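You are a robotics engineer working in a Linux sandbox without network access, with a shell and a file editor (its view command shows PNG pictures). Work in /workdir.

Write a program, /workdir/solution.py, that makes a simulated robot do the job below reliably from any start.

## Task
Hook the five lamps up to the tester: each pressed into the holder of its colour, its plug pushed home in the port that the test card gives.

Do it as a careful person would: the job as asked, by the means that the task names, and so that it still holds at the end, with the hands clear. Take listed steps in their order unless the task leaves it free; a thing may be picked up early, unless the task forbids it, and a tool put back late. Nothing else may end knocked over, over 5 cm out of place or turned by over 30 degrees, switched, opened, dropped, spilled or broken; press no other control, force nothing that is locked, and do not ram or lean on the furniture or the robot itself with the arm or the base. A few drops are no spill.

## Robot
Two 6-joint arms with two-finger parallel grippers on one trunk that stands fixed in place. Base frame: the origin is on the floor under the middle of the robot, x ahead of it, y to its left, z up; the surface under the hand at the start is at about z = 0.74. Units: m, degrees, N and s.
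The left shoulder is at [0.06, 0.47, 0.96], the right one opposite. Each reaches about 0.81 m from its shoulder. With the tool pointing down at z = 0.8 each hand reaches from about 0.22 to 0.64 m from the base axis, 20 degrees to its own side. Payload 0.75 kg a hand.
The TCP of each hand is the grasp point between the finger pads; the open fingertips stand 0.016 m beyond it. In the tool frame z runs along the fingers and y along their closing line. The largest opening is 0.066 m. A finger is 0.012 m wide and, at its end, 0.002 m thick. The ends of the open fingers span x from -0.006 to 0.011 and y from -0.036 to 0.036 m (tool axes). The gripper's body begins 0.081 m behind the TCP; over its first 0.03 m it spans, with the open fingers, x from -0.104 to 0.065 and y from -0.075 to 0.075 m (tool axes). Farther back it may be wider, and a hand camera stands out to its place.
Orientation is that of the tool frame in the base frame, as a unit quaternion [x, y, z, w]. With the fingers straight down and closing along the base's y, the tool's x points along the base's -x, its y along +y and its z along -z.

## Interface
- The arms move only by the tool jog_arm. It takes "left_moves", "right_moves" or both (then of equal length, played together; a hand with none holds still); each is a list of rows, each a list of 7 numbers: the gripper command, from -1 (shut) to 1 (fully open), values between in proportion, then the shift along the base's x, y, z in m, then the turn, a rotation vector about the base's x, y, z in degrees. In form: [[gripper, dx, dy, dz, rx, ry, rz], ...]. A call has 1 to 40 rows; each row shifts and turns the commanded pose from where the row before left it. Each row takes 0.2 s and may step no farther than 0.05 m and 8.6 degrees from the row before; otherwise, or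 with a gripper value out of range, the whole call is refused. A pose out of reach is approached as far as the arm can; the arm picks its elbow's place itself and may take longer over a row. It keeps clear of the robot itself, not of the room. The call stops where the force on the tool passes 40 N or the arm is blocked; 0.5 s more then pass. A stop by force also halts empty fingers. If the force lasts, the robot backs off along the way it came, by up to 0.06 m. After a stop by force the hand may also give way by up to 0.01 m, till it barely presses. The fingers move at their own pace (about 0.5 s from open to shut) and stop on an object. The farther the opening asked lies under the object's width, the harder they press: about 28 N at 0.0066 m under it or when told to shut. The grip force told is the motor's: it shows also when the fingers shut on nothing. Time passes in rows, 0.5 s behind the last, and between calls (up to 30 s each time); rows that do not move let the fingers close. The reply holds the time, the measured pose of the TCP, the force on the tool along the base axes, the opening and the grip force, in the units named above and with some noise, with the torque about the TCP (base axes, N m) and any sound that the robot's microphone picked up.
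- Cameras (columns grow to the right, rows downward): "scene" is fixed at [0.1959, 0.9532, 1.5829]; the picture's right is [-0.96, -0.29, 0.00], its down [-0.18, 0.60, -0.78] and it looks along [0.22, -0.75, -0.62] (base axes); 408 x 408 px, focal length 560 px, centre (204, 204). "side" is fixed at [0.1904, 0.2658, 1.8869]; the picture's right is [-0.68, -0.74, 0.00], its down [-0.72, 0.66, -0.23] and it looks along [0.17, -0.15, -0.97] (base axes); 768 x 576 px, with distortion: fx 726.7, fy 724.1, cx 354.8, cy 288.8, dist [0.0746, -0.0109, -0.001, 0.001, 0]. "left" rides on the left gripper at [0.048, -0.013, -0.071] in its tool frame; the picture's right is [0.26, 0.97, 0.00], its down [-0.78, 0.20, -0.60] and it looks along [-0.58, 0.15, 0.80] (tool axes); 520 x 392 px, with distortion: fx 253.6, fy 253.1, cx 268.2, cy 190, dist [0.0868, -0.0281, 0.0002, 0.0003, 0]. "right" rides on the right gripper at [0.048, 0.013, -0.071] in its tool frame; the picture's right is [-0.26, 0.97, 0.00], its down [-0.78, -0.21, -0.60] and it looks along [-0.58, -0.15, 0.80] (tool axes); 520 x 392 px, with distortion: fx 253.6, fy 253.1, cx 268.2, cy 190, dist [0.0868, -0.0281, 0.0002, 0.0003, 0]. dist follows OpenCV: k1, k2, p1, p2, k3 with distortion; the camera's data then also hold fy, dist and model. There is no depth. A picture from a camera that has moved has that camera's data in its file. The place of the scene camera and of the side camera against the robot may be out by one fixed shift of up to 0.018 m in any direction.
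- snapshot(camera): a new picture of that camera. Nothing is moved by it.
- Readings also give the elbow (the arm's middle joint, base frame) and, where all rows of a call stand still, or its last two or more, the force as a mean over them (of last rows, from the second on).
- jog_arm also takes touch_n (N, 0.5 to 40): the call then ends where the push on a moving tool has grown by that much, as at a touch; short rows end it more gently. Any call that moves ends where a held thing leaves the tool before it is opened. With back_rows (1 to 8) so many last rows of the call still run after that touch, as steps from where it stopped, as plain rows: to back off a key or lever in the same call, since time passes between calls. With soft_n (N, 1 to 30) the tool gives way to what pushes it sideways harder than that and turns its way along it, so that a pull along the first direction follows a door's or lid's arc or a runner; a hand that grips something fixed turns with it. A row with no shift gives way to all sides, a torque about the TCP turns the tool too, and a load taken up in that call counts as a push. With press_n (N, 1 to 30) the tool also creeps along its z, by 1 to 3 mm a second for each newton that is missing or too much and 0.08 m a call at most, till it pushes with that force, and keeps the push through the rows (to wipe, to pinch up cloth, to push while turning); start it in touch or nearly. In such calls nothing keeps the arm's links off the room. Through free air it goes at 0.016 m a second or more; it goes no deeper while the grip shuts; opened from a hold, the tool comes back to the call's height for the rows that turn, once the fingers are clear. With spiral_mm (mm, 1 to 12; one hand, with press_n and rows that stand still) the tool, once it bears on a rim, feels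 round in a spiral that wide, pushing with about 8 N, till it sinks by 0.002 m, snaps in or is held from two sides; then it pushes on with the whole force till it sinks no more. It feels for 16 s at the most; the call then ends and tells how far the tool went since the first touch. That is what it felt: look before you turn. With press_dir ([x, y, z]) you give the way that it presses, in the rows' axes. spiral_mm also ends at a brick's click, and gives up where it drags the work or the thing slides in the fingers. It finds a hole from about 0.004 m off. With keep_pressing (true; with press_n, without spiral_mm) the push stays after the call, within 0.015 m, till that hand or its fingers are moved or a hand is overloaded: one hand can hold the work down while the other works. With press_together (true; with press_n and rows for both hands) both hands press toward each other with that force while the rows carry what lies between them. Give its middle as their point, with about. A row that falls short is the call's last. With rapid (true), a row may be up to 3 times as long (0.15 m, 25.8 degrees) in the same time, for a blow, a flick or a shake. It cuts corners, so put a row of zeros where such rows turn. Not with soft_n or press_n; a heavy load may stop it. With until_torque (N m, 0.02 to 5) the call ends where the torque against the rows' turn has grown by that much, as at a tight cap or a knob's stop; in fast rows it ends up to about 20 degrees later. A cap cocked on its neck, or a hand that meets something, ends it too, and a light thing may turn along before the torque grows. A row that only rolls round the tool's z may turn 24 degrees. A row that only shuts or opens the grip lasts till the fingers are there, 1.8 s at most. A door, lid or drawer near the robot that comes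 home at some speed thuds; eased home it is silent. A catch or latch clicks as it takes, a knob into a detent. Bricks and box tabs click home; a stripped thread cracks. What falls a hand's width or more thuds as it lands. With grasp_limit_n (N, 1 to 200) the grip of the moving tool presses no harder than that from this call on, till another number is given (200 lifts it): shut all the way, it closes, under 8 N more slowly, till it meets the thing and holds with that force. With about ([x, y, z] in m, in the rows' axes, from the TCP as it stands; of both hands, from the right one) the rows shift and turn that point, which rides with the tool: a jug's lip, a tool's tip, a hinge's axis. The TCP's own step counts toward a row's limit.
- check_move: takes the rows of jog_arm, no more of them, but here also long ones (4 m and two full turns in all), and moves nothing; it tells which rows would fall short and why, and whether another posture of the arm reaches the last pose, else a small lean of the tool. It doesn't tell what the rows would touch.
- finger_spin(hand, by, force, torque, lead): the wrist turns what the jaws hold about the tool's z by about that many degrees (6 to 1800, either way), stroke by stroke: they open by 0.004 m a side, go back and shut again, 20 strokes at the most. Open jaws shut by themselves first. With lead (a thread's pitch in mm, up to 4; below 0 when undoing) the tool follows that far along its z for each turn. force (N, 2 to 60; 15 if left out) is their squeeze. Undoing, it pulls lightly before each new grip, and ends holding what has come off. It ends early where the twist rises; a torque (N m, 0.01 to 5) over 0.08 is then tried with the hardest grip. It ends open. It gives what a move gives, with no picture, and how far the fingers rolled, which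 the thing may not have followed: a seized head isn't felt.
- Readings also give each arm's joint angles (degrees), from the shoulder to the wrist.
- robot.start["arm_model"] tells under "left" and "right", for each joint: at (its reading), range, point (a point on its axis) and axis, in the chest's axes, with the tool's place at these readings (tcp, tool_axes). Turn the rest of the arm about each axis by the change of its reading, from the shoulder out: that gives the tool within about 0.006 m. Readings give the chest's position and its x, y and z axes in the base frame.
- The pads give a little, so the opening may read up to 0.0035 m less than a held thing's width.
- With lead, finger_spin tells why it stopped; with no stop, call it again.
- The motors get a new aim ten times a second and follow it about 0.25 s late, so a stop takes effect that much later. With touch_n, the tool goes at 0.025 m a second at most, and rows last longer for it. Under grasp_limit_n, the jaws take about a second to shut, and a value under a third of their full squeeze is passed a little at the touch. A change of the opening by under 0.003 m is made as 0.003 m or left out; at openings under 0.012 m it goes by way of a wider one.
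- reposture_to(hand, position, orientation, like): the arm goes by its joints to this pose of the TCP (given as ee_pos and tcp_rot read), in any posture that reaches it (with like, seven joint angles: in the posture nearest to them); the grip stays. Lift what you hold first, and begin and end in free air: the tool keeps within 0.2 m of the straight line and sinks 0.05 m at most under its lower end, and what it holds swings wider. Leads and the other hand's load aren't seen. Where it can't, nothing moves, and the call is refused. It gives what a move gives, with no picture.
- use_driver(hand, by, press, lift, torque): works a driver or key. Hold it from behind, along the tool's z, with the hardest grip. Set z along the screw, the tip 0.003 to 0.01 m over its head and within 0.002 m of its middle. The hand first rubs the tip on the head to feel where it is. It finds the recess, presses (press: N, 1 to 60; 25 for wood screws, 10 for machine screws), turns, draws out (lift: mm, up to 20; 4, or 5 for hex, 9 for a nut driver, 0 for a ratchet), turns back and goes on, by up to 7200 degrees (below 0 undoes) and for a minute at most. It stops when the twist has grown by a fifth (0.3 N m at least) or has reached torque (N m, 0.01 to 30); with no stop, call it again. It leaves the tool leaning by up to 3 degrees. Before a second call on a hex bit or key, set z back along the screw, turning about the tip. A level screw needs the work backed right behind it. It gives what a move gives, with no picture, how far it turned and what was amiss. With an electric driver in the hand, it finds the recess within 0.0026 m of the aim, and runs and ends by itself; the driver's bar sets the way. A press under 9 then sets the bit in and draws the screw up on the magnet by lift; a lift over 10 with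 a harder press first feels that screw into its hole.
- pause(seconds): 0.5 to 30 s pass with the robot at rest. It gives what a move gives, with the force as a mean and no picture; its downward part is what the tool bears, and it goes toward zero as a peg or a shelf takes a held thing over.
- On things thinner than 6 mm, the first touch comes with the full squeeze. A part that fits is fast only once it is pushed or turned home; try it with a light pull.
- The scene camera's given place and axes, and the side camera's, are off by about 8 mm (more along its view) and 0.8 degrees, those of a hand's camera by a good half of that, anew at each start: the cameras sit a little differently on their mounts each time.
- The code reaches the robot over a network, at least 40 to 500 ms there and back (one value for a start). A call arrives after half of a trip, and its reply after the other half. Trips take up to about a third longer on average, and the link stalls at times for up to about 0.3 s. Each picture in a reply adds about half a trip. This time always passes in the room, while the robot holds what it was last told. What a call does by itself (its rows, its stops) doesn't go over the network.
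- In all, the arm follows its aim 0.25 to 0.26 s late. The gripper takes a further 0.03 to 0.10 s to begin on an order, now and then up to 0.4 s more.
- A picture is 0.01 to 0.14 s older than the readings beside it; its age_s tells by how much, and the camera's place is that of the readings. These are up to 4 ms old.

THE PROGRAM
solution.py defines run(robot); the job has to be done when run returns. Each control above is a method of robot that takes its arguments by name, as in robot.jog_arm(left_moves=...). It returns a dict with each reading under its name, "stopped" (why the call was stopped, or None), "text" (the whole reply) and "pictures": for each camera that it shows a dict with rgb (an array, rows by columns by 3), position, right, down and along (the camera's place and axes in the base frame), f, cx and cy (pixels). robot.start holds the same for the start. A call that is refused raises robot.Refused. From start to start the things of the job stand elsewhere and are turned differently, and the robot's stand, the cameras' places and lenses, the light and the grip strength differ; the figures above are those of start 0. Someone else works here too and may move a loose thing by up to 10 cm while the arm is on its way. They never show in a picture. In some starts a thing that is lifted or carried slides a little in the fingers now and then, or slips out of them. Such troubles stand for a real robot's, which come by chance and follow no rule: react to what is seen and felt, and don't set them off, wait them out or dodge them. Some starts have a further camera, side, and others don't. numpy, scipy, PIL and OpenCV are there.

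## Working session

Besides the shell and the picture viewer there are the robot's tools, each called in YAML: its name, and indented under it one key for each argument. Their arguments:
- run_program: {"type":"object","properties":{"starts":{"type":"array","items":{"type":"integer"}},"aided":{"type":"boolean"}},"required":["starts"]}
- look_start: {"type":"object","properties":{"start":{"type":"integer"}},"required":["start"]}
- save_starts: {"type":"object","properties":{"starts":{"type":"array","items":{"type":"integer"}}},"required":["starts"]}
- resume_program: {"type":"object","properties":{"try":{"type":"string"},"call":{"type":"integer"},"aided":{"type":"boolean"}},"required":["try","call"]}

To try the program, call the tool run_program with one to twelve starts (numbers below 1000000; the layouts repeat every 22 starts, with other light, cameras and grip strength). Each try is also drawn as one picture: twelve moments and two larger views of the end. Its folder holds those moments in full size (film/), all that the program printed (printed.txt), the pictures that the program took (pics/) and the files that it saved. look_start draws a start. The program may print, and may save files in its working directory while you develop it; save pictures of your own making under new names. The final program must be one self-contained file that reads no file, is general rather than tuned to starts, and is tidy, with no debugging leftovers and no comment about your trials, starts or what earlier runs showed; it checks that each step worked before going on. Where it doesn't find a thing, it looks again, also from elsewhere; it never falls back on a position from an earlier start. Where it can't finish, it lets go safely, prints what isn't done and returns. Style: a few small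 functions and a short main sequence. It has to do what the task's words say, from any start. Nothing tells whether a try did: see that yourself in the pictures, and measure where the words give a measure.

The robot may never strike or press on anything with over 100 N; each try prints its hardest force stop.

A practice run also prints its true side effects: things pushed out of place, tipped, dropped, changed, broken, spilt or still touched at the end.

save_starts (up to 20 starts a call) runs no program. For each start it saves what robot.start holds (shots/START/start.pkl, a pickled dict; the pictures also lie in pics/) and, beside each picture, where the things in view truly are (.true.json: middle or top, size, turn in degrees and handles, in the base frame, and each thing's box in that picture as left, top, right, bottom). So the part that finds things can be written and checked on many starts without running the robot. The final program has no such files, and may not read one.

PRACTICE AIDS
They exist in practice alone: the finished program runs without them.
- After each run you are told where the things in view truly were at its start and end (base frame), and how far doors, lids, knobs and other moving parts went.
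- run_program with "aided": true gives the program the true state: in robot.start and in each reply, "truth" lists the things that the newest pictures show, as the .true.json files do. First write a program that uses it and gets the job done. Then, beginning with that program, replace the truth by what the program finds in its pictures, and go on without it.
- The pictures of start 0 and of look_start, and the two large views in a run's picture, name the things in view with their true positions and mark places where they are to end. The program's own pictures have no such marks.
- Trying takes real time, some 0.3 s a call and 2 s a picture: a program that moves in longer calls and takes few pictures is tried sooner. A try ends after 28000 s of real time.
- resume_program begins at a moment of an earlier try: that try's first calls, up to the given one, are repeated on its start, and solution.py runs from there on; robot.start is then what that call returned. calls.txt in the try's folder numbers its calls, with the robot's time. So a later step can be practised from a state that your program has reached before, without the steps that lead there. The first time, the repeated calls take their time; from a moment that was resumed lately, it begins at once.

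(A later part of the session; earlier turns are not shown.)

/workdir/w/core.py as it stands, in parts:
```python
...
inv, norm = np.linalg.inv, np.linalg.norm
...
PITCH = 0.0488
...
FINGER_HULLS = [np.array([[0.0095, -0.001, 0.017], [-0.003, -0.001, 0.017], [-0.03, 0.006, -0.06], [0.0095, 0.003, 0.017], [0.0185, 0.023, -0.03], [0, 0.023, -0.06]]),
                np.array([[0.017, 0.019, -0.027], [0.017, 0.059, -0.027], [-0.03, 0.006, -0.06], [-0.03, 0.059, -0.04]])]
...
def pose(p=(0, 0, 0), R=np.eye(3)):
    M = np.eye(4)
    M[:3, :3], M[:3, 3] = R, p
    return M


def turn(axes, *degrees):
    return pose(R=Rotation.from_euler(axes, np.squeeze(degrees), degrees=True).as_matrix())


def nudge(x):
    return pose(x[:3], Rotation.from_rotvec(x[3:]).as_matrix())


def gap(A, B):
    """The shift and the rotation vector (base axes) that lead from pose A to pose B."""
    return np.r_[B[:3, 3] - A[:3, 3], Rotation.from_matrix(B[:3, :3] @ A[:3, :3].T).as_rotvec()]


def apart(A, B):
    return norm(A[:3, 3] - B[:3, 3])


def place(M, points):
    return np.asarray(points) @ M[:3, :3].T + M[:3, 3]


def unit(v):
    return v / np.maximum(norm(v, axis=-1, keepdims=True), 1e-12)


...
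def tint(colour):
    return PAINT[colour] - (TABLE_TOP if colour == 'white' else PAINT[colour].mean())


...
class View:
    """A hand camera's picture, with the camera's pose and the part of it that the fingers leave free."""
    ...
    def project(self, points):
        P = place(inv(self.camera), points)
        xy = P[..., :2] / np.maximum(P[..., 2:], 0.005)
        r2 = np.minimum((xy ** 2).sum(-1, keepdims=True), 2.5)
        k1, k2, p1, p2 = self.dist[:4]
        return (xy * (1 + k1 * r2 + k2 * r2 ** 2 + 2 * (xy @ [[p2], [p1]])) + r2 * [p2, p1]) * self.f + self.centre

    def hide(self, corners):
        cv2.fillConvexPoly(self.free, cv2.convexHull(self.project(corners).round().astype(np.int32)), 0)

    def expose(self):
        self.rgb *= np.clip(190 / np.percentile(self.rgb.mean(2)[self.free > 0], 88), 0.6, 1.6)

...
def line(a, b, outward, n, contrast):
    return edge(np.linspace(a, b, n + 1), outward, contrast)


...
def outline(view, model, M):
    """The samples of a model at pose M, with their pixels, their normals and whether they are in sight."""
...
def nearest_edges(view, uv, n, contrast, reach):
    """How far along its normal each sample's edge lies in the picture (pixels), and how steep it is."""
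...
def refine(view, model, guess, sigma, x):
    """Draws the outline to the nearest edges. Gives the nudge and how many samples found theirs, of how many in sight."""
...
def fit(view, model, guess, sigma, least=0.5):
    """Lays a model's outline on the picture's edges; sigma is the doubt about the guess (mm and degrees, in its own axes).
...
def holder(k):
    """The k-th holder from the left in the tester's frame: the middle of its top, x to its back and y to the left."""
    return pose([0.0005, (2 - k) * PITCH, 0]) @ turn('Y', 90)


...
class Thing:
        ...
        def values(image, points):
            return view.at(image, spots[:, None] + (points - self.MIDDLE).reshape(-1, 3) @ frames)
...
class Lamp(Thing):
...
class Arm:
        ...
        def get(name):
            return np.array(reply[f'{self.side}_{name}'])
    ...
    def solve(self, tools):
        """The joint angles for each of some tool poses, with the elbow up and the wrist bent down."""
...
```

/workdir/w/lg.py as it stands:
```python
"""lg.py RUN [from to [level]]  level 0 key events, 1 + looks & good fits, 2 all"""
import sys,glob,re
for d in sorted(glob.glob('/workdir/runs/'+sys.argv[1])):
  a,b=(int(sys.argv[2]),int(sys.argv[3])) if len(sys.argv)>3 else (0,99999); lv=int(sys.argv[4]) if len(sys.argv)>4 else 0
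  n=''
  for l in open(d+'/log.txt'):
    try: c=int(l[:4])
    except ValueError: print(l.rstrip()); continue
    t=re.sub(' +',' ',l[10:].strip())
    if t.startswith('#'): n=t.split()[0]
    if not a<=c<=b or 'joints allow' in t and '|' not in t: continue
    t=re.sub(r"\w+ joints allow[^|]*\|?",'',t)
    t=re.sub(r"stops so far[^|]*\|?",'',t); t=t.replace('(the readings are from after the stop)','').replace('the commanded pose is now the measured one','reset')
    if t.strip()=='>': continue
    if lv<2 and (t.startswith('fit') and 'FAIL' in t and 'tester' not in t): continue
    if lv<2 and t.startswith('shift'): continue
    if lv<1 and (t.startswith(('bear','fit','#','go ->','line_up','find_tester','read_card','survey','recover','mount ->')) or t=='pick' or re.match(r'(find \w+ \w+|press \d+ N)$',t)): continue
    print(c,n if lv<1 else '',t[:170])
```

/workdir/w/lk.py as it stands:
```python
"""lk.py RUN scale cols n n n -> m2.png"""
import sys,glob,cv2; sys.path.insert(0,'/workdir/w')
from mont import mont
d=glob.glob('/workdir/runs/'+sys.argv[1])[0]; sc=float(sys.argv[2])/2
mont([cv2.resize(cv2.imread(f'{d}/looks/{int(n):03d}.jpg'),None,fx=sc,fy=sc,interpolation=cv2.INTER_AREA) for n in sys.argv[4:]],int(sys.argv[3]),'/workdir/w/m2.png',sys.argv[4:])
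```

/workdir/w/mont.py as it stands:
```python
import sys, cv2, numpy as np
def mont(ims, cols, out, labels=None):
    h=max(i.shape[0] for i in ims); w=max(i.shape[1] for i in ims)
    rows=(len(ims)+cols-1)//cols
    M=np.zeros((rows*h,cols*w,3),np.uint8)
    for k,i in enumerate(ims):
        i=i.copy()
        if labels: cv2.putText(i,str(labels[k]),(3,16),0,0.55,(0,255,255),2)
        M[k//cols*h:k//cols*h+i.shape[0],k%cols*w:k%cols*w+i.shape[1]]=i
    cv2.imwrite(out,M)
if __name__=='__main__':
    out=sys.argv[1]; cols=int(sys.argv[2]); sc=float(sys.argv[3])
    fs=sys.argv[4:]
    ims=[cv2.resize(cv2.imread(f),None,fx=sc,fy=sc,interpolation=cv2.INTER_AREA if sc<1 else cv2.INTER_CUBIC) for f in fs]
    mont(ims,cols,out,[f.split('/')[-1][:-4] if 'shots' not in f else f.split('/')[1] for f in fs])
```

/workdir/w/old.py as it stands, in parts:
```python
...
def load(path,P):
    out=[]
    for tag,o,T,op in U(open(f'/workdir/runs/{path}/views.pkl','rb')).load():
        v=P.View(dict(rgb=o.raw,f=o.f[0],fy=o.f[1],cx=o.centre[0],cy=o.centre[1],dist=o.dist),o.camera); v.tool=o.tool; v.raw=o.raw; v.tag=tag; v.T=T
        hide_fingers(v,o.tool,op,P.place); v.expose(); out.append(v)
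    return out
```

```bash
cd /workdir; python3 w/lg.py '019_start19' 30 175 1 | cut -c1-190
```

```text
30  #10 look left [460. 79. 887.] [ 51. 32. 82. -25. 46. 53.]
30  fit tester 0.67 (507,-33,788 h-11 e-2) d[-1.9 -0.1 0.1 0.6 0.1 0.4]
30  fit orange lamp 0.78 (461,79,860 h161 e-87) d[-1.2 0.0 0.4 -0.0 0.8 -0.1]
33  #11 look left [525. 64. 841.] [ 46. 46. 65. -24. 47. 48.]
33  fit tester 0.65 (507,-34,791 h-11 e-2) d[-0.2 -1.4 3.0 0.3 0.3 0.2]
33  fit orange lamp 0.73 (527,64,814 h138 e-88) d[-0.1 -0.1 0.0 0.0 -0.3 -0.2]
35  push [-16.4 -0.2 0.3 0.3 -0.5 -0.4] q [ 47. 47. 64. -24. 47. 48.] F [-9.77 11.28 1.54]
37  bear [-9.7 11.2 4.5] got [-12. 13.4 3.7] went [0.5 -0.7 -1.1 0.4 0.2 0.3] from start [1.1 -1.7 -2.5 0.2 -0.0 0.1]
38  bear [-9.7 11.2 4.5] got [-0.6 0.2 7.1] went [0.4 -0.1 0.1 -0.1 0.0 -0.0] from start [1.5 -1.8 -2.4 0.1 -0.0 0.0]
39  bear [-9.6 11.1 7.5] got [-9.6 11.4 1. ] went [0.4 -14.8 6.9 -2.3 -1.6 -1.5] from start [1.9 -16.6 4.5 -2.2 -1.6 -1.5]
40  bear [-9.5 11. 10.5] got [-7.4 8.7 11.9] went [-1.4 1.1 -6.5 1.4 1.8 1.4] from start [0.5 -15.5 -2.0 -0.8 0.2 -0.1]
41  bear [-9.5 11. 10.5] got [-7.6 9.1 9.2] went [0.0 -0.5 -0.1 0.4 0.2 0.2] from start [0.5 -16.0 -2.1 -0.4 0.4 0.1]
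42  bear [0. 0. 0.] got [ 2. -2.4 1. ] went [-0.5 2.5 0.0 1.4 -0.3 -0.1] from start [-0.5 2.5 0.0 1.4 -0.3 -0.1]
42  push -> False snapped False [-14.6 -13.0 2.8 0.2 -0.2 0.7]
43  line_up
46  #12 look left [455. 72. 900.] [ 52. 31. 80. -26. 50. 54.]
46  fit tester 0.75 (506,-33,788 h-11 e-2) d[-0.7 1.4 -2.9 -0.1 -0.1 0.1]
46  fit orange lamp 0.77 (456,72,873 h145 e-87) d[0.1 0.1 -0.2 0.0 1.1 0.0]
49  #13 look left [524. 63. 839.] [ 47. 46. 66. -25. 47. 49.]
49  fit tester 0.66 (507,-34,791 h-11 e-2) d[0.6 -1.3 2.8 0.0 0.1 -0.1]
49  fit orange lamp 0.76 (526,64,812 h130 e-88) d[-0.0 -0.1 0.1 0.0 -0.2 0.1]
55  go -> off [0.5 -0.7 1.9 -0.4 0.5 -0.1]
57  push [-16.9 0.7 0.0 -0.2 -0.2 0.7] q [ 47. 47. 64. -25. 48. 49.] F [-11.29 12.28 1.29]
59  bear [-11.2 12.2 4.3] got [-12.1 14.2 3.5] went [0.5 -0.8 -1.2 0.1 -0.0 0.1] from start [0.4 -1.2 -5.1 0.0 -0.0 -0.1]
60  bear [-11.2 12.2 4.3] got [-7.8 7.7 3. ] went [-0.4 0.4 -2.5 -0.1 0.3 0.3] from start [0.0 -0.8 -7.6 -0.0 0.3 0.2]
61  bear [-11.2 12.2 4.3] got [-10.9 12.5 3. ] went [0.5 -0.6 -0.8 0.0 0.1 -0.5] from start [0.5 -1.4 -8.4 -0.0 0.4 -0.2]
62  bear [-11.1 12.1 7.3] got [-0.9 2.5 3.8] went [0.2 0.3 -6.1 -0.0 0.0 0.1] from start [0.7 -1.1 -14.5 -0.0 0.4 -0.1]
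63  bear [-11.1 12.1 7.3] got [-15.1 16.7 6.5] went [1.3 -0.3 -0.3 0.1 -0.6 0.0] from start [2.0 -1.4 -14.8 0.0 -0.2 -0.1]
64  > heard: snap
64  bear [-11. 12.1 10.3] got [-3.5 4.2 11.7] went [0.2 0.7 -1.8 -0.2 0.1 0.5] from start [2.2 -0.7 -16.6 -0.2 -0.1 0.4]
65  bear [0. 0. 0.] got [-9.9 11.3 -3.5] went [-0.4 -0.3 0.2 0.2 0.2 -0.1] from start [-0.4 -0.3 0.2 0.2 0.2 -0.1]
65  push -> True snapped True [-0.6 -0.3 2.5 -0.5 -0.1 0.6]
68  #14 look left [506. 61. 875.] [ 49. 41. 68. -26. 50. 51.]
68  fit tester 0.68 (506,-33,790 h-11 e-2) d[-0.9 0.6 -1.0 0.2 0.0 0.2]
68  fit orange lamp 0.91 (526,62,791 h160 e-87) d[0.3 0.2 1.3 0.0 0.8 -0.8]
68  seated -> True true [0.524, 0.053, 0.807] tilt 0 rel [ 0. 96.1 39. ] tester [0.504, -0.041] -102.0
68  mount -> True
68  mount =========== orange plug
68  find orange plug
71  #15 look right [252. -51. 927.] [ 70. 22. 86. -11. 70. 73.]
71  fit tester 0.93 (512,-42,794 h-11 e1) d[7.4 -7.1 5.1 -2.1 -2.6 -0.2]
71  fit orange plug 0.90 (327,-42,741 h-107 e0) d[-4.0 3.9 -5.0 2.2 -0.3 1.5]
71  find -> (327,-42,741 h-107 e0)true [0.324, -0.026, 0.746] tilt 90
71  plan -> left cost 1.17 angle 30 rolls 0,-10 goal (-55,0,-30 h0 e0)
74  #16 look left [342. 23. 836.] [ 49. 34. 91. 37. 44. -83.]
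74  fit orange plug 0.83 (320,-38,744 h-109 e2) d[-0.4 -0.0 -2.1 0.7 -1.8 -1.1]
74  fit tester 0.88 (509,-40,792 h-12 e-1) d[-3.0 1.3 -2.6 0.4 1.5 -0.8]
74  plan -> left cost 1.09 angle 30 rolls 0,-10 goal (-55,0,-30 h0 e0)
74  pick
77  #17 look left [332. -4. 789.] [ 51. 42. 86. 41. 42. -88.]
77  fit orange plug 0.87 (322,-38,745 h-109 e2) d[-0.8 1.3 1.2 -0.7 -0.6 -0.1]
80  pick -> opening 0.0108 off [0.4 0.0 -0.4 0.0 0.0 0.0]
81  line_up
85  #18 look left [443. -7. 894.] [ 55. 38. 69. -18. 46. 56.]
85  fit tester 0.77 (507,-32,789 h-11 e-2) d[-3.9 7.7 -3.1 1.4 0.8 0.6]
85  fit tester 0.77 (507,-32,789 h-11 e-2) d[10.9 2.2 3.6 0.9 1.8 -2.3]
85  fit orange plug 0.76 (458,-13,879 h-12 e-1) d[-0.9 0.1 1.2 -0.2 0.4 -0.6]
88  #19 look left [417. -12. 778.] [ 59. 48. 76. -29. 34. 71.]
88  fit tester 0.89 (512,-31,791 h-11 e-2) d[4.5 1.1 2.4 0.2 -0.0 0.3]
88  fit orange plug 0.76 (432,-18,762 h-12 e-1) d[-0.0 -0.1 0.2 -0.1 -0.4 0.0]
90  #20 look left [423. -12. 779.] [ 58. 48. 75. -28. 34. 71.]
90  fit tester 0.91 (512,-32,791 h-11 e-2) d[0.0 -0.2 0.1 -0.1 -0.2 -0.1]
90  fit orange plug 0.76 (438,-17,763 h-11 e-1) d[-0.1 -0.0 0.0 -0.0 0.2 0.0]
92  push [-12.0 -0.7 0.0 -0.8 -1.0 0.5] q [ 58. 49. 73. -29. 34. 71.] F [-8.04 11.81 3.63]
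94  bear [-11. 12.4 3.7] got [-6.6 6.2 0.8] went [1.0 -0.3 -0.8 0.1 -0.3 -0.3] from start [4.3 -0.4 -0.5 -0.4 -0.3 0.1]
95  bear [-11. 12.4 3.7] got [-14. 17.7 3.2] went [1.8 -0.7 0.0 0.5 -0.1 0.0] from start [6.1 -1.1 -0.5 0.1 -0.5 0.1]
96  bear [-11. 12.4 3.7] got [-5.6 4.8 4.6] went [0.2 0.2 0.1 0.1 0.3 -0.5] from start [6.3 -0.9 -0.4 0.2 -0.2 -0.4]
97  bear [-13.9 13. 3.8] got [-17.4 20. 2.6] went [1.6 -0.7 -0.3 0.3 -0.3 -0.3] from start [7.9 -1.6 -0.7 0.5 -0.5 -0.7]
98  bear [-13.9 13. 3.8] got [-5.8 0.8 4.2] went [0.3 0.0 0.0 -0.4 -0.0 0.5] from start [8.2 -1.6 -0.7 0.1 -0.5 -0.2]
99  > heard: snap
99  bear [-16.9 13.5 3.9] got [-20. 21. -1.] went [4.2 -1.3 -0.1 -0.0 0.1 -0.4] from start [12.4 -2.9 -0.8 0.1 -0.4 -0.5]
100  bear [0. 0. 0.] got [ 11.9 -18.9 1.4] went [0.4 1.0 0.2 -0.9 0.4 0.7] from start [0.4 1.0 0.2 -0.9 0.4 0.7]
100  push -> True snapped True [1.0 -0.2 -0.0 -1.5 -1.2 0.6]
103  #21 look left [416. 17. 803.] [ 57. 42. 80. -26. 38. 70.]
103  fit tester 0.92 (511,-32,790 h-11 e-2) d[-0.7 -0.6 -1.1 -0.3 -0.1 -0.3]
103  fit orange plug 0.82 (456,-20,760 h-14 e-1) d[-0.8 0.7 -0.5 2.5 -0.7 -2.3]
103  seated -> True true [0.437, -0.025, 0.766] tilt 91 rel [-68.9 1.7 -2. ] tester [0.504, -0.041] -102.0
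103  mount -> True
103  mount =========== white lamp
103  plan -> left cost 1.57 angle 135 rolls -10,10 goal (0,0,0 h0 e-90)
107  #22 look left [463. 261. 855.] [ 41. 19. 118. -70. 34. 108.]
107  fit white lamp 0.77 (532,280,759 h172 e-86) d[2.3 -2.4 5.9 -0.0 0.9 -0.1]
107  fit green lamp 0.92 (526,224,758 h158 e-86) d[4.1 -2.4 -6.0 -0.0 0.7 1.5]
107  fit tester 0.00 (511,-32,790 h-11 e-2) FAIL
107  plan -> left cost 1.61 angle 130 rolls -10,10 goal (0,0,0 h0 e-90)
107  pick
110  #23 look left [510. 275. 812.] [ 33. 29. 109. -61. 29. 94.]
110  fit white lamp 0.65 (530,277,761 h173 e-86) d[-1.7 -3.0 -1.9 0.0 -0.0 -0.1]
113  pick -> opening 0.0196 off [0.5 0.0 0.5 -0.0 -0.0 0.0]
114  line_up
117  #24 look left [427. -0. 881.] [ 60. 36. 79. -37. 40. 62.]
117  fit tester 0.72 (510,-29,788 h-11 e-2) d[-1.1 2.4 -1.6 0.5 0.0 0.8]
117  fit tester 0.72 (510,-29,788 h-11 e-2) d[10.3 -0.3 3.4 1.3 1.5 -4.7]
117  fit white lamp 0.64 (429,-1,856 h144 e-88) d[-1.8 0.0 -0.6 0.0 -0.3 -0.2]
120  #25 look left [509. -30. 837.] [ 54. 55. 52. -30. 44. 49.]
120  fit tester 0.81 (508,-32,791 h-11 e-2) d[-1.6 -2.9 2.3 -0.3 0.3 -0.4]
120  fit white lamp 0.62 (511,-30,813 h110 e-88) d[-0.3 -0.0 -0.2 -0.0 -0.8 0.3]
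127  push [-17.3 0.1 0.7 -0.1 -0.9 0.9] q [ 54. 56. 51. -30. 45. 49.] F [-2.73 4.19 -3.92]
129  bear [-2.6 4.1 -0.9] got [ 0.6 -2.1 0.4] went [0.1 1.3 0.0 0.8 -0.2 0.5] from start [0.1 0.8 -1.1 0.6 -0.1 0.3]
130  bear [-2.6 4.1 2.1] got [-5.5 7.7 -0.4] went [-0.1 -3.5 1.0 -1.0 -0.1 -0.4] from start [0.0 -2.7 -0.1 -0.4 -0.2 -0.1]
131  bear [-2.5 4. 5.1] got [ 0.3 -0.4 8.1] went [-1.9 1.2 -0.7 -0.1 0.9 0.7] from start [-1.9 -1.5 -0.8 -0.4 0.7 0.6]
132  bear [-2.5 4. 5.1] got [ 1.8 -1.9 2.3] went [0.8 -2.2 0.8 0.2 -0.9 -1.0] from start [-1.1 -3.7 0.0 -0.3 -0.2 -0.4]
133  bear [0. 0. 0.] got [-5.7 8.9 -1. ] went [1.3 -0.2 0.9 0.1 -0.4 -0.2] from start [1.3 -0.2 0.9 0.1 -0.4 -0.2]
133  push -> False snapped False [-18.3 -3.4 2.6 0.5 -1.5 1.1]
134  line_up
137  #26 look left [425. -3. 882.] [ 60. 37. 78. -36. 42. 60.]
137  fit tester 0.71 (510,-30,788 h-11 e-2) d[1.1 2.7 -2.5 0.3 -0.2 0.4]
137  fit white lamp 0.62 (428,-4,857 h144 e-86) d[0.4 0.0 0.2 0.0 1.3 -0.0]
140  #27 look left [508. -28. 837.] [ 54. 54. 53. -31. 44. 50.]
140  fit tester 0.83 (508,-32,791 h-11 e-2) d[-1.0 -2.5 2.6 -0.3 0.2 -0.3]
140  fit white lamp 0.60 (511,-29,812 h123 e-88) d[-0.1 -0.0 -0.0 0.0 -0.5 0.0]
145  go -> off [0.5 0.3 1.6 -0.4 0.6 0.1]
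145  push [-15.0 -0.2 -0.1 0.1 -0.4 0.6] q [ 54. 56. 52. -31. 44. 50.] F [ 8.5 -11.59 -2.18]
147  bear [ 8.6 -11.7 0.8] got [ 3.1 -6.4 6.9] went [-4.8 3.3 -5.3 0.9 1.3 0.9] from start [-4.5 2.4 -4.7 1.0 1.1 0.9]
148  bear [ 8.6 -11.7 0.8] got [ 14.8 -23.4 -0.1] went [-0.2 0.4 0.0 -0.4 -0.6 -0.6] from start [-4.7 2.8 -4.7 0.6 0.5 0.3]
149  bear [ 8.7 -11.7 3.8] got [ 6.7 -9.2 4. ] went [0.2 -0.1 -0.3 -0.3 -0.2 -0.1] from start [-4.5 2.7 -5.0 0.4 0.3 0.2]
150  bear [ 8.8 -11.8 6.8] got [ 6.8 -9. 8.1] went [0.3 0.3 -0.1 -0.7 -0.0 -0.1] from start [-4.2 3.0 -5.1 -0.3 0.3 0.1]
151  bear [ 8.8 -11.8 9.8] got [ 8.9 -10.6 11. ] went [0.1 0.2 0.1 -0.3 0.1 0.2] from start [-4.1 3.2 -5.0 -0.6 0.4 0.3]
152  bear [ 8.9 -11.9 12.8] got [-0.1 2.5 13.5] went [-0.1 0.1 0.0 0.0 0.0 0.0] from start [-4.2 3.3 -5.0 -0.6 0.4 0.3]
153  bear [ 9. -12. 15.8] got [ 3.2 -7.8 20.4] went [-12.3 3.3 -15.8 2.5 2.1 0.6] from start [-16.5 6.6 -20.8 1.9 2.5 0.9]
154  bear [ 9. -12. 15.8] got [ 12.5 -21.6 17.8] went [0.0 1.1 -0.1 -0.8 -1.2 -0.3] from start [-16.5 7.7 -20.9 1.1 1.3 0.6]
155  bear [ 9.1 -12. 18.8] got [ 7. -8.7 16.2] went [-0.1 0.3 -0.2 -1.0 -0.7 -0.3] from start [-16.6 8.0 -21.1 0.0 0.6 0.2]
156  bear [ 9.2 -12.1 21.8] got [ 5.4 -6.7 26.4] went [0.1 0.3 0.1 -0.4 -0.1 0.1] from start [-16.5 8.3 -21.0 -0.4 0.5 0.3]
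157  bear [ 9.3 -12.2 24.8] got [ 11.8 -16.1 26.4] went [0.1 0.1 0.1 0.0 0.0 0.0] from start [-16.4 8.4 -20.9 -0.4 0.5 0.3]
158  bear [0. 0. 0.] got [ 1.4 -3. -6.4] went [9.9 -19.2 29.8 -1.1 -6.0 -3.5] from start [9.9 -19.2 29.8 -1.1 -6.0 -3.5]
158  push -> True snapped False [-24.4 -12.5 -0.1 3.2 -6.1 1.2]
161  #28 look left [468. -30. 893.] [ 58. 42. 69. -42. 38. 60.]
161  fit tester 0.73 (509,-30,789 h-11 e-2) d[0.5 2.4 -1.5 0.2 -0.2 0.4]
161  seated -> None true [0.534, -0.033, 0.806] tilt 90 rel [27.7 14.1 38. ] tester [0.504, -0.041] -102.0
161  plan -> right cost 1.18 angle 125 rolls -30,-20 goal (0,0,0 h0 e-90)
165  #29 look right [458. -32. 888.] [ 56. 40. 69. -34. 56. 73.]
165  recover
166  find white lamp
168  #30 look right [412. -28. 917.] [ 57. 38. 63. -18. 70. 63.]
168  fit white lamp 0.50 (605,-47,753 h-123 e-0) d[0.8 0.8 2.1 -0.1 0.3 9.1]
171  #31 look left [394. 34. 914.] [ 58. 32. 73. -16. 61. 49.]
171  fit white lamp 0.50 (518,-15,803 h13 e0) d[-2.8 -2.1 -2.9 0.0 -0.1 1.1]
171  fit white lamp 0.55 (510,-28,807 h-142 e-3) d[4.6 2.2 1.8 -0.3 2.9 13.5]
171  fit white lamp 0.61 (522,229,755 h-172 e-87) d[7.3 -13.2 -0.8 0.0 0.6 -2.4]
171  find -> (510,-28,807 h-142 e-3)true [0.534, -0.033, 0.806] tilt 90 rel [27.7 14.1 38. ] tester [0.504, -0.041] -102.0
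171  plan -> right cost 3.87 angle 195 rolls 170,-180 goal (-140,-80,-44 h0 e0)
174  #32 look right [514. -52. 899.] [40. 46. 52. 10. 64. 1.]
174  fit white lamp 0.60 (531,-42,802 h-130 e2) d[-1.5 1.8 -3.9 0.0 -1.9 2.1]
174  fit tester 0.76 (505,-43,792 h-11 e1) d[-1.4 -14.0 3.3 -2.3 -2.8 -0.7]
174  plan -> right cost 9.88 angle 195 rolls -160,-180 goal (-140,-80,-44 h0 e0)
```

```bash
cd /workdir; cat > w/lz.py <<'E'
"""lz.py RUN zoom x0 y0 x1 y1 cols n n n -> m2.png  (raw pictures, cropped; n with suffix o = overlay)"""
import sys,glob,cv2,pickle,numpy as np; sys.path.insert(0,'/workdir/w')
from mont import mont
d=glob.glob('/workdir/runs/'+sys.argv[1])[0]; z=float(sys.argv[2]); x0,y0,x1,y1,c=map(int,sys.argv[3:8]); ims=[]
for n in sys.argv[8:]:
    if n.endswith('o'): im=cv2.resize(cv2.imread(f'{d}/looks/{int(n[:-1]):03d}.jpg')[2*y0:2*y1,2*x0:2*x1],None,fx=z/2,fy=z/2,interpolation=cv2.INTER_CUBIC)
    else:
        im=pickle.load(open(f'{d}/looks/{int(n):03d}.pkl','rb'))['pic']['rgb'][y0:y1,x0:x1,::-1]
        im=cv2.resize((255*(im/255.)**.7).astype(np.uint8),None,fx=z,fy=z,interpolation=cv2.INTER_CUBIC)
    ims.append(im)
mont(ims,c,'/workdir/w/m2.png',sys.argv[8:])
E
python3 w/lz.py 019_start19 2.5 170 80 370 280 3 11 11o 14o 27 27o 19o
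```

```text
(no output)
```

View /workdir/w/m2.png

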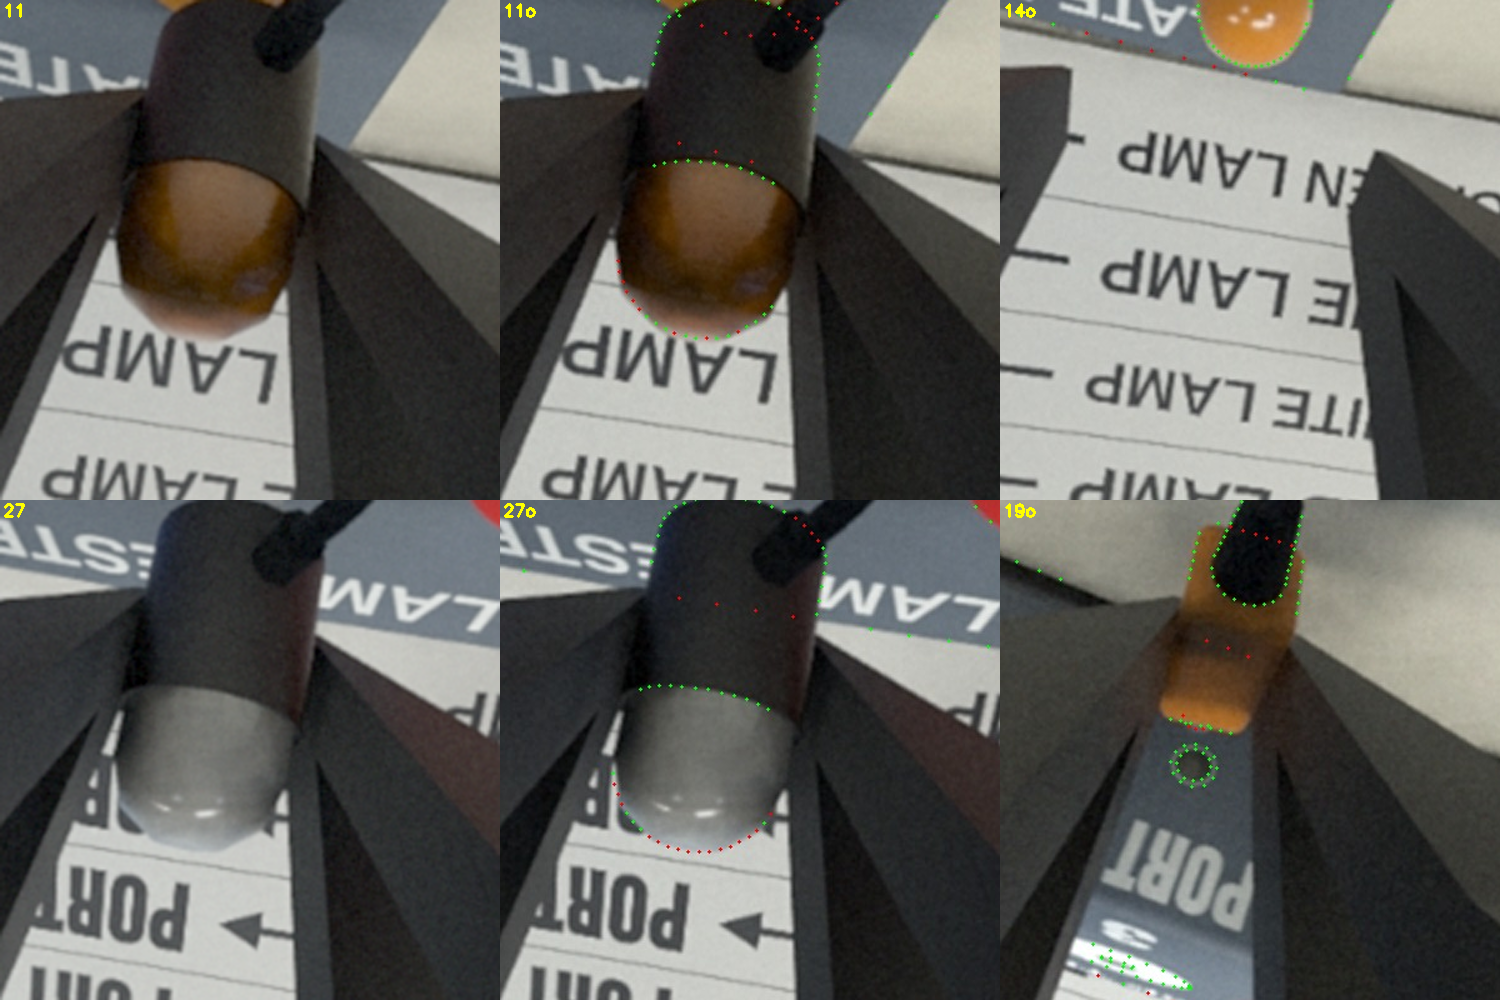

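```bash
cd /workdir; python3 w/lz.py 019_start19 3 190 0 370 130 3 10 11 13 14 25 27o; python3 w/lk.py 019_start19 1 2 11 27; cp w/m2.png w/m3.png;  python3 w/lz.py 019_start19 3 190 0 370 130 3 10 11 13 14 25 27o
```

```text
(no output)
```

View /workdir/w/m2.png

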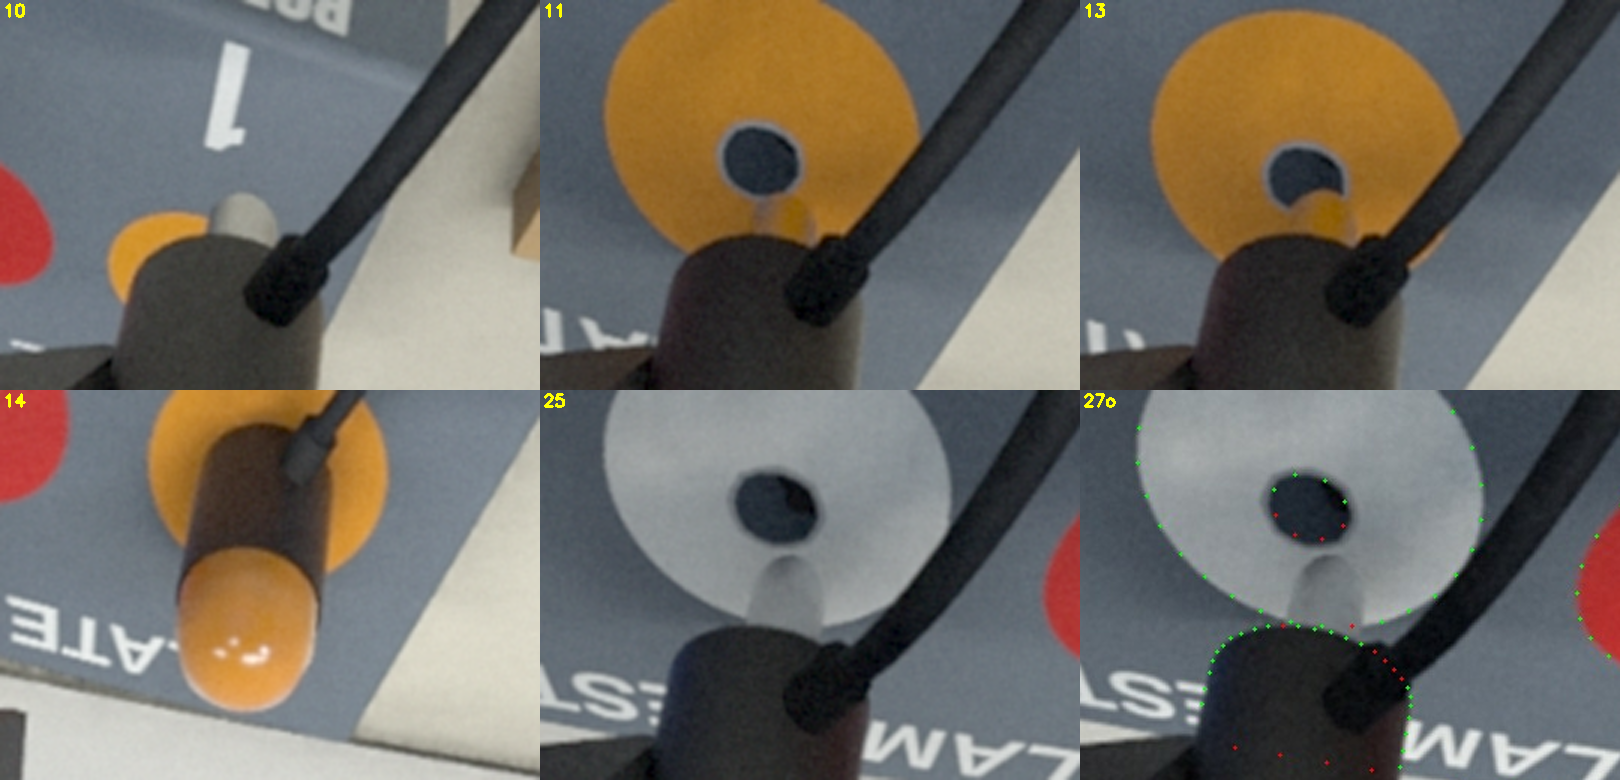

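View /workdir/w/m3.png

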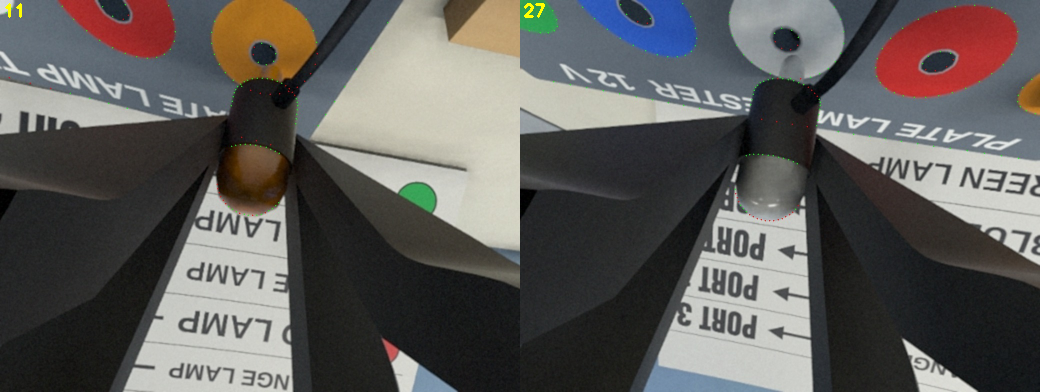

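```bash
cd /workdir; cat > w/t26.py <<'E'
import sys,pickle,glob; sys.path.insert(0,'/workdir/w')
import core
from core import *
from scipy.optimize import least_squares
np.set_printoptions(precision=2,suppress=True,linewidth=200)
COL=['orange','red','white','blue','green']
def view_of(d):
    v=View(d['pic'],d['camera'])
    for side,hull in itertools.product((-1,1),FINGER_HULLS): v.hide(place(d['tool'],(hull+[0,d['opening']/2,0])*[1,side,1]))
    v.expose(); return v
def cases(runs,kind=' plate lamp'):
  for r in runs:
    fits=pickle.load(open(r+'/fits.pkl','rb'))
    for n in sorted({f[0] for f in fits}):
        T=[f[4] for f in fits if f[0]==n and f[1]=='tester' and f[4] is not None and f[5]>0.6]
        if not T: continue
        d=pickle.load(open(f'{r}/looks/{n:03d}.pkl','rb')); tt=d['truth'].get('lamp tester')
        if not tt: continue
        Tt=pose(tt['centre'])@turn('Z',(tt['yaw']+180)%180-90)
        for k,c in enumerate(COL):
            t=d['truth'].get(c+kind)
            if not t: continue
            rel=place(inv(Tt),t['centre'])
            if 'plate' in kind and norm(rel-[0,(2-k)*PITCH,0.039])<0.0025: yield r,n,c,k,T[-1],d
            if 'plug' in kind and abs(rel[0]+0.069)<0.002 and abs(rel[2]+0.002)<0.002: yield r,n,c,int(round(2-rel[1]/PITCH)),T[-1],d
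if __name__=='__main__':
  for r,n,c,k,T,d in cases(['runs/016_start19','runs/019_start19','runs/019_start3']):
    v=view_of(d); L=Lamp(c); H=T@holder(k)
    M,sh=fit(v,L.model,H,[3,3,3,1,1,1],0.7)
    if M is None or apart(v.camera,H)>0.17: continue
    ray=unit(place(H,L.MIDDLE)-v.eye); e=place(M,L.MIDDLE)-place(H,L.MIDDLE)
    print(r[5:],n,c,f'dist {apart(v.camera,H)*1000:.0f} share {sh:.2f}',gap(np.eye(4),inv(H)@M)[:3]*1000,f'along ray {e@ray*1000:.1f} across {norm(e-(e@ray)*ray)*1000:.1f}',H[:3,:3].T@ray)
E
python3 w/t26.py
```

```text
016_start19 21 green dist 152 share 0.92 [0.51 0.5  1.65] along ray 1.9 across 1.0 [0.64 0.01 0.77]
016_start19 49 green dist 134 share 0.79 [-1.28 -0.51  0.57] along ray 0.2 across 1.7 [ 0.56 -0.52  0.65]
016_start19 50 blue dist 136 share 0.92 [-1.34  0.05  0.73] along ray 0.4 across 1.7 [ 0.48 -0.06  0.88]
016_start19 83 red dist 168 share 0.74 [-2.73  0.02  0.27] along ray 0.3 across 2.7 [ 0.   -0.18  0.98]
016_start19 84 red dist 132 share 0.84 [-1.65  0.09  1.12] along ray 0.2 across 2.0 [0.51 0.02 0.86]
016_start19 174 blue dist 102 share 0.67 [-2.08 -0.37  0.66] along ray 0.3 across 2.3 [ 0.28 -0.47  0.84]
016_start19 175 blue dist 104 share 0.75 [-1.89 -0.35  0.82] along ray 0.5 across 2.1 [ 0.27 -0.47  0.84]
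016_start19 177 blue dist 101 share 0.72 [-1.91 -0.35  0.81] along ray 0.5 across 2.1 [ 0.28 -0.46  0.84]
016_start19 178 red dist 108 share 0.67 [-2.18  0.07 -0.18] along ray -0.2 across 2.2 [0.25 0.55 0.8 ]
016_start19 178 blue dist 104 share 0.76 [-1.87 -0.46  0.94] along ray 0.7 across 2.1 [ 0.26 -0.48  0.84]
016_start19 188 blue dist 82 share 0.78 [-2.18 -0.1   0.28] along ray -0.5 across 2.2 [0.41 0.38 0.83]
016_start19 194 green dist 162 share 0.73 [-2.5   0.12  1.27] along ray 1.8 across 2.3 [-0.09  0.06  0.99]
016_start19 195 green dist 158 share 0.73 [-2.95  0.12  2.01] along ray 2.4 across 2.8 [-0.08  0.03  1.  ]
019_start19 14 orange dist 141 share 0.91 [ 0.27 -0.01  1.34] along ray 1.4 across 1.0 [0.69 0.08 0.72]
019_start3 13 orange dist 156 share 0.93 [0.01 0.24 1.34] along ray 1.4 across 1.1 [0.63 0.21 0.75]
```

```bash
cd /workdir; cat > w/t27.py <<'E'
import sys,pickle,glob; sys.path.insert(0,'/workdir/w')
from core import *
np.set_printoptions(precision=1,suppress=True,linewidth=200)
seen=set()
for f in sorted(glob.glob('runs/01[69]*/looks/*.pkl')):
    d=pickle.load(open(f,'rb')); tt=d['truth'].get('lamp tester')
    if not tt: continue
    Tt=pose(tt['centre'])@turn('Z',(tt['yaw']+180)%180-90)
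    for n,t in d['truth'].items():
        if 'plate lamp' in n or 'plug' in n:
            rel=place(inv(Tt),t['centre'])*1000
            if abs(rel[2]-39)<1.1 and abs(rel[0])<3 or abs(rel[0]+69)<2 and abs(rel[2]+2)<2:
                key=(n,tuple(tt['centre']),tt['yaw'])
                if key not in seen: seen.add(key); print(f[5:16],n,rel,t.get('size'),tt.get('size'))
E
python3 w/t27.py | awk 'NR<=40'
```

```text
016_start19 green plate lamp [  1.  -95.9  39. ] [0.021, 0.021, 0.052] [0.26, 0.11, 0.055]
016_start19 green plate lamp [  0.3 -95.7  39. ] [0.021, 0.021, 0.052] [0.26, 0.11, 0.055]
016_start19 green plate lamp [ -0.4 -95.5  39. ] [0.021, 0.021, 0.052] [0.26, 0.11, 0.055]
016_start19 blue plate lamp [ -0.7 -47.8  39. ] [0.021, 0.021, 0.052] [0.26, 0.11, 0.055]
016_start19 blue plate lamp [  0.5 -47.4  39. ] [0.021, 0.021, 0.052] [0.26, 0.11, 0.055]
016_start19 green plate lamp [ -0.  -95.2  39. ] [0.021, 0.021, 0.052] [0.26, 0.11, 0.055]
016_start19 blue lamp plug [-69.4  48.   -1. ] [0.012, 0.012, 0.046] [0.26, 0.11, 0.055]
016_start19 red plate lamp [ 0.2 48.7 39. ] [0.021, 0.021, 0.052] [0.26, 0.11, 0.055]
016_start19 red plate lamp [ 1.1 47.9 39. ] [0.021, 0.021, 0.052] [0.26, 0.11, 0.055]
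016_start19 blue plate lamp [  0.2 -48.5  39. ] [0.021, 0.021, 0.052] [0.26, 0.11, 0.055]
016_start19 blue lamp plug [-69.2  48.6  -2. ] [0.012, 0.012, 0.046] [0.26, 0.11, 0.055]
016_start19 green plate lamp [ -0. -96.  39.] [0.021, 0.021, 0.052] [0.26, 0.11, 0.055]
016_start19 red plate lamp [ 0.9 47.6 39. ] [0.021, 0.021, 0.052] [0.26, 0.11, 0.055]
016_start19 blue plate lamp [ -0.2 -48.4  39. ] [0.021, 0.021, 0.052] [0.26, 0.11, 0.055]
016_start19 blue lamp plug [-69.6  48.4  -2. ] [0.012, 0.012, 0.046] [0.26, 0.11, 0.055]
016_start19 green plate lamp [ -0.5 -96.8  39. ] [0.021, 0.021, 0.052] [0.26, 0.11, 0.055]
016_start19 red plate lamp [ 0.3 47.4 39. ] [0.021, 0.021, 0.052] [0.26, 0.11, 0.055]
016_start19 blue plate lamp [ -0.8 -48.3  39. ] [0.021, 0.021, 0.052] [0.26, 0.11, 0.055]
016_start19 blue lamp plug [-68.8  48.2  -3. ] [0.012, 0.012, 0.046] [0.26, 0.11, 0.055]
016_start19 green plate lamp [ -0.3 -96.3  39. ] [0.021, 0.021, 0.052] [0.26, 0.11, 0.055]
016_start19 red plate lamp [-0.3 48.  39. ] [0.021, 0.021, 0.052] [0.26, 0.11, 0.055]
016_start19 blue plate lamp [  0.3 -48.   39. ] [0.021, 0.021, 0.052] [0.26, 0.11, 0.055]
016_start19 blue lamp plug [-70.3  48.1  -3. ] [0.012, 0.012, 0.046] [0.26, 0.11, 0.055]
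016_start19 green plate lamp [ -0.2 -95.5  39. ] [0.021, 0.021, 0.052] [0.26, 0.11, 0.055]
016_start19 red plate lamp [-0.3 48.  39. ] [0.021, 0.021, 0.052] [0.26, 0.11, 0.055]
016_start19 blue plate lamp [ -1.1 -48.4  39. ] [0.021, 0.021, 0.052] [0.26, 0.11, 0.055]
016_start19 blue lamp plug [-70.3  48.1  -2. ] [0.012, 0.012, 0.046] [0.26, 0.11, 0.055]
016_start19 green plate lamp [ -0.7 -96.4  39. ] [0.021, 0.021, 0.052] [0.26, 0.11, 0.055]
016_start19 orange lamp plug [-69.1  -0.5  -1. ] [0.012, 0.012, 0.046] [0.26, 0.11, 0.055]
016_start19 orange lamp plug [-68.4   0.1  -2. ] [0.012, 0.012, 0.046] [0.26, 0.11, 0.055]
016_start19 red plate lamp [-0.2 48.4 39. ] [0.021, 0.021, 0.052] [0.26, 0.11, 0.055]
016_start19 white lamp plug [-70.3 -94.8  -2. ] [0.012, 0.012, 0.046] [0.26, 0.11, 0.055]
016_start19 blue plate lamp [  0.1 -47.   39. ] [0.021, 0.021, 0.052] [0.26, 0.11, 0.055]
016_start19 blue lamp plug [-70.1  48.4  -2. ] [0.012, 0.012, 0.046] [0.26, 0.11, 0.055]
016_start19 green plate lamp [  0.3 -95.4  39. ] [0.021, 0.021, 0.052] [0.26, 0.11, 0.055]
019_start19 orange plate lamp [ 0.  96.1 39. ] [0.021, 0.021, 0.052] [0.26, 0.11, 0.055]
019_start19 orange lamp plug [-68.9   1.7  -2. ] [0.012, 0.012, 0.046] [0.26, 0.11, 0.055]
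019_start19 orange plate lamp [ 0.6 96.1 39. ] [0.021, 0.021, 0.052] [0.26, 0.11, 0.055]
019_start19 orange lamp plug [-69.1   0.6  -2. ] [0.012, 0.012, 0.046] [0.26, 0.11, 0.055]
019_start3/ orange plate lamp [ 0.8 96.5 39. ] [0.021, 0.021, 0.052] [0.26, 0.11, 0.055]
```

```bash
cd /workdir; cat > w/t28.py <<'E'
import sys; sys.path.insert(0,'/workdir/w')
from t26 import *
core.PITCH=0.048
P0=dict(disc_r=18.1,disc_z=0,hole_r=4.0,hole_z=0,back=54,side=129,strip_x=-56.5,strip_z=-54.5,port_x=-55,port_z=-30,pr1=3.0,pr2=4.1,
        body=10.5,dome=9.8,neck=22.2,crown=27.9,foot=0,bias=0)
K=list(P0)
def models(p,lamps):
    p={k:v/1000 for k,v in zip(K,p)}; ys=0.048*(2-np.arange(5))
    parts=[line([p['strip_x'],-0.125,p['strip_z']],[p['strip_x'],0.125,p['strip_z']],[-1,0,-1],60,DARK),line([p['back'],-0.125,0],[p['back'],0.125,0],[1,0,1],30,DARK)]
    for y,c in zip(ys,COL): parts+=[arc(np.array([0,y,p['disc_z']]),p['disc_r'],X,Y,28,PAINT[c]-CASE),arc(np.array([0,y,p['hole_z']]),p['hole_r'],X,Y,8,DARK)]
    ports=[arc(np.array([p['port_x'],y,p['port_z']]),r,Y,Z,12,s) for y in ys for r,s in ((p['pr1'],DARK),(p['pr2'],-DARK))]
    def lamp(eye,c):
        body,dome,neck,crown=p['body'],p['dome'],-p['neck']*X,-p['crown']*X; foot=-p['foot']*X
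        a=unit(eye*[0,1,1]); b,half=np.cross(a,X),np.arccos(min(body/norm(eye[1:]),1))
        parts=[arc(foot,body,a,b,20,DARK,np.degrees(half),a+X),arc(neck,dome,a,b,20,PAINT[c],np.degrees(half),a+X)]
        for s in (-1,1):
            d=a*np.cos(half)+s*b*np.sin(half)
            parts+=[line(body*d+foot,body*d+neck,d,12,DARK),line(dome*d+neck,dome*d+crown,d,4,tint(c))]
        e=eye-crown; k=min(dome/norm(e),0.9)
        return np.vstack(parts+[arc(crown+k*k*e,dome*np.sqrt(1-k*k),np.cross(unit(e),b),b,24,tint(c),85)])
    def model(eye):
        ends=[line([-0.05,s*p['side'],0],[0.05,s*p['side'],0],s*Y,12,DARK) for s in (-1,1) if s*eye[1]<0.12]
        L=[]
        for k in lamps:
            H=pose([0,ys[k],0])@turn('Y',90); E=lamp(place(inv(H),eye),COL[k])
            L.append(np.c_[place(H,E[:,:3]),E[:,3:6]@H[:3,:3].T,E[:,6:9]@H[:3,:3].T,E[:,9:]])
        return np.vstack(parts+ends+(ports if eye[0]<-0.1 and eye[2]<0.15 else [])+L)
    return model
runs=sys.argv[1:]; lam={}
for r,n,c,k,T,d in cases(runs): lam.setdefault((r,n),[]).append(k)
V=[]
for r in runs:
    fits=pickle.load(open(r+'/fits.pkl','rb'))
    for n in sorted({f[0] for f in fits}):
        T=[f[4] for f in fits if f[0]==n and f[1]=='tester' and f[4] is not None and f[5]>0.62]
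        if T and apart(T[-1],pickle.load(open(f'{r}/looks/{n:03d}.pkl','rb'))['camera'])<0.26:
            V.append([view_of(pickle.load(open(f'{r}/looks/{n:03d}.pkl','rb'))),T[-1],lam.get((r,n),[])])
print(len(V),'views',sum(len(v[2])>0 for v in V),'with lamps')
p=np.array(list(P0.values()),float)
for it in range(6):
    H=np.eye(len(p))*1e-2; g=np.zeros(len(p)); rs=[]
    for v in V:
        view,T,lamps=v; m=models(p,lamps)
        if it<2: x,_,_=refine(view,m,T,np.r_[[.003]*3,[.02]*3],np.zeros(6)); T=v[1]=T@nudge(x)
        eye=place(inv(T),view.eye); E,uv,n,seen=outline(view,m,T); off,sl=nearest_edges(view,uv,n,E[:,9:],2); found=uv+off[:,None]*n
        sgn=np.sign(E[:,9:].sum(1))
        def miss(p,x): return ((view.project(place(T@nudge(x),models(p,lamps)(eye)[:,:3]))-found)*n).sum(1)+p[-1]*sgn*0
        r=miss(p,np.zeros(6)); w=np.minimum(sl/25,1)*(seen&(sl>5))/(1+(r/(0.8 if it<3 else 0.5))**2)**2
        A=np.stack([(miss(p+d,np.zeros(6))-r)/1e-2 for d in 1e-2*np.eye(len(p))],1); B=np.stack([(miss(p,d)-r)/1e-5 for d in 1e-5*np.eye(6)],1)
        BB=inv(B.T@(B*w[:,None])+np.eye(6)*1e2); AB=A.T@(B*w[:,None])
        H+=A.T@(A*w[:,None])-AB@BB@AB.T; g+=A.T@(w*r)-AB@BB@B.T@(w*r); v[3:]=[(BB,AB,B.T@(w*r))]; rs+=list(r[w>0.2])
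    dp=-np.linalg.solve(H,g); p+=dp
    for v in V: BB,AB,b=v[3]; v[1]=v[1]@nudge(-BB@(b+AB.T@dp))
    print(it,len(rs),round(np.std(rs),3),' '.join(f'{k}={a:.2f}' for k,a in zip(K,p)) if it in(2,5) else '')
print(' '.join(f'{k}±{a:.2f}' for k,a in zip(K,np.sqrt(np.diag(inv(H))))))
E
time python3 w/t28.py runs/016_start19 runs/019_start19 runs/019_start3
```

```text
125 views 105 with lamps
0 15537 0.341 Traceback (most recent call last):
  File "/workdir/w/t28.py", line 43, in <module>
    view,T,lamps=v; m=models(p,lamps)
    ^^^^^^^^^^^^
ValueError: too many values to unpack (expected 3)

real	0m10.264s
user	0m9.909s
sys	0m0.522s
```

```bash
cd /workdir; sed -i 's/view,T,lamps=v; m=/view,T,lamps=v[:3]; m=/' w/t28.py; time python3 w/t28.py runs/016_start19 runs/019_start19 runs/019_start3
```

```text
125 views 105 with lamps
0 15537 0.341 
1 18261 0.3 
2 18910 0.269 disc_r=18.05 disc_z=0.93 hole_r=4.24 hole_z=1.30 back=54.29 side=129.13 strip_x=-56.05 strip_z=-53.20 port_x=-55.46 port_z=-27.84 pr1=2.96 pr2=4.16 body=10.21 dome=9.53 neck=24.99 crown=30.05 foot=2.25 bias=0.00
3 17770 0.214 
4 17807 0.21 
5 17818 0.208 disc_r=18.05 disc_z=1.00 hole_r=4.25 hole_z=1.38 back=54.36 side=129.15 strip_x=-55.99 strip_z=-53.18 port_x=-55.44 port_z=-27.79 pr1=2.96 pr2=4.16 body=10.21 dome=9.54 neck=25.13 crown=30.13 foot=2.58 bias=0.00
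disc_r±0.01 disc_z±0.09 hole_r±0.02 hole_z±0.10 back±0.16 side±0.09 strip_x±0.11 strip_z±0.16 port_x±0.07 port_z±0.13 pr1±0.02 pr2±0.02 body±0.02 dome±0.03 neck±0.11 crown±0.11 foot±0.11 bias±10.00
real	0m45.007s
user	0m44.620s
sys	0m0.524s
```

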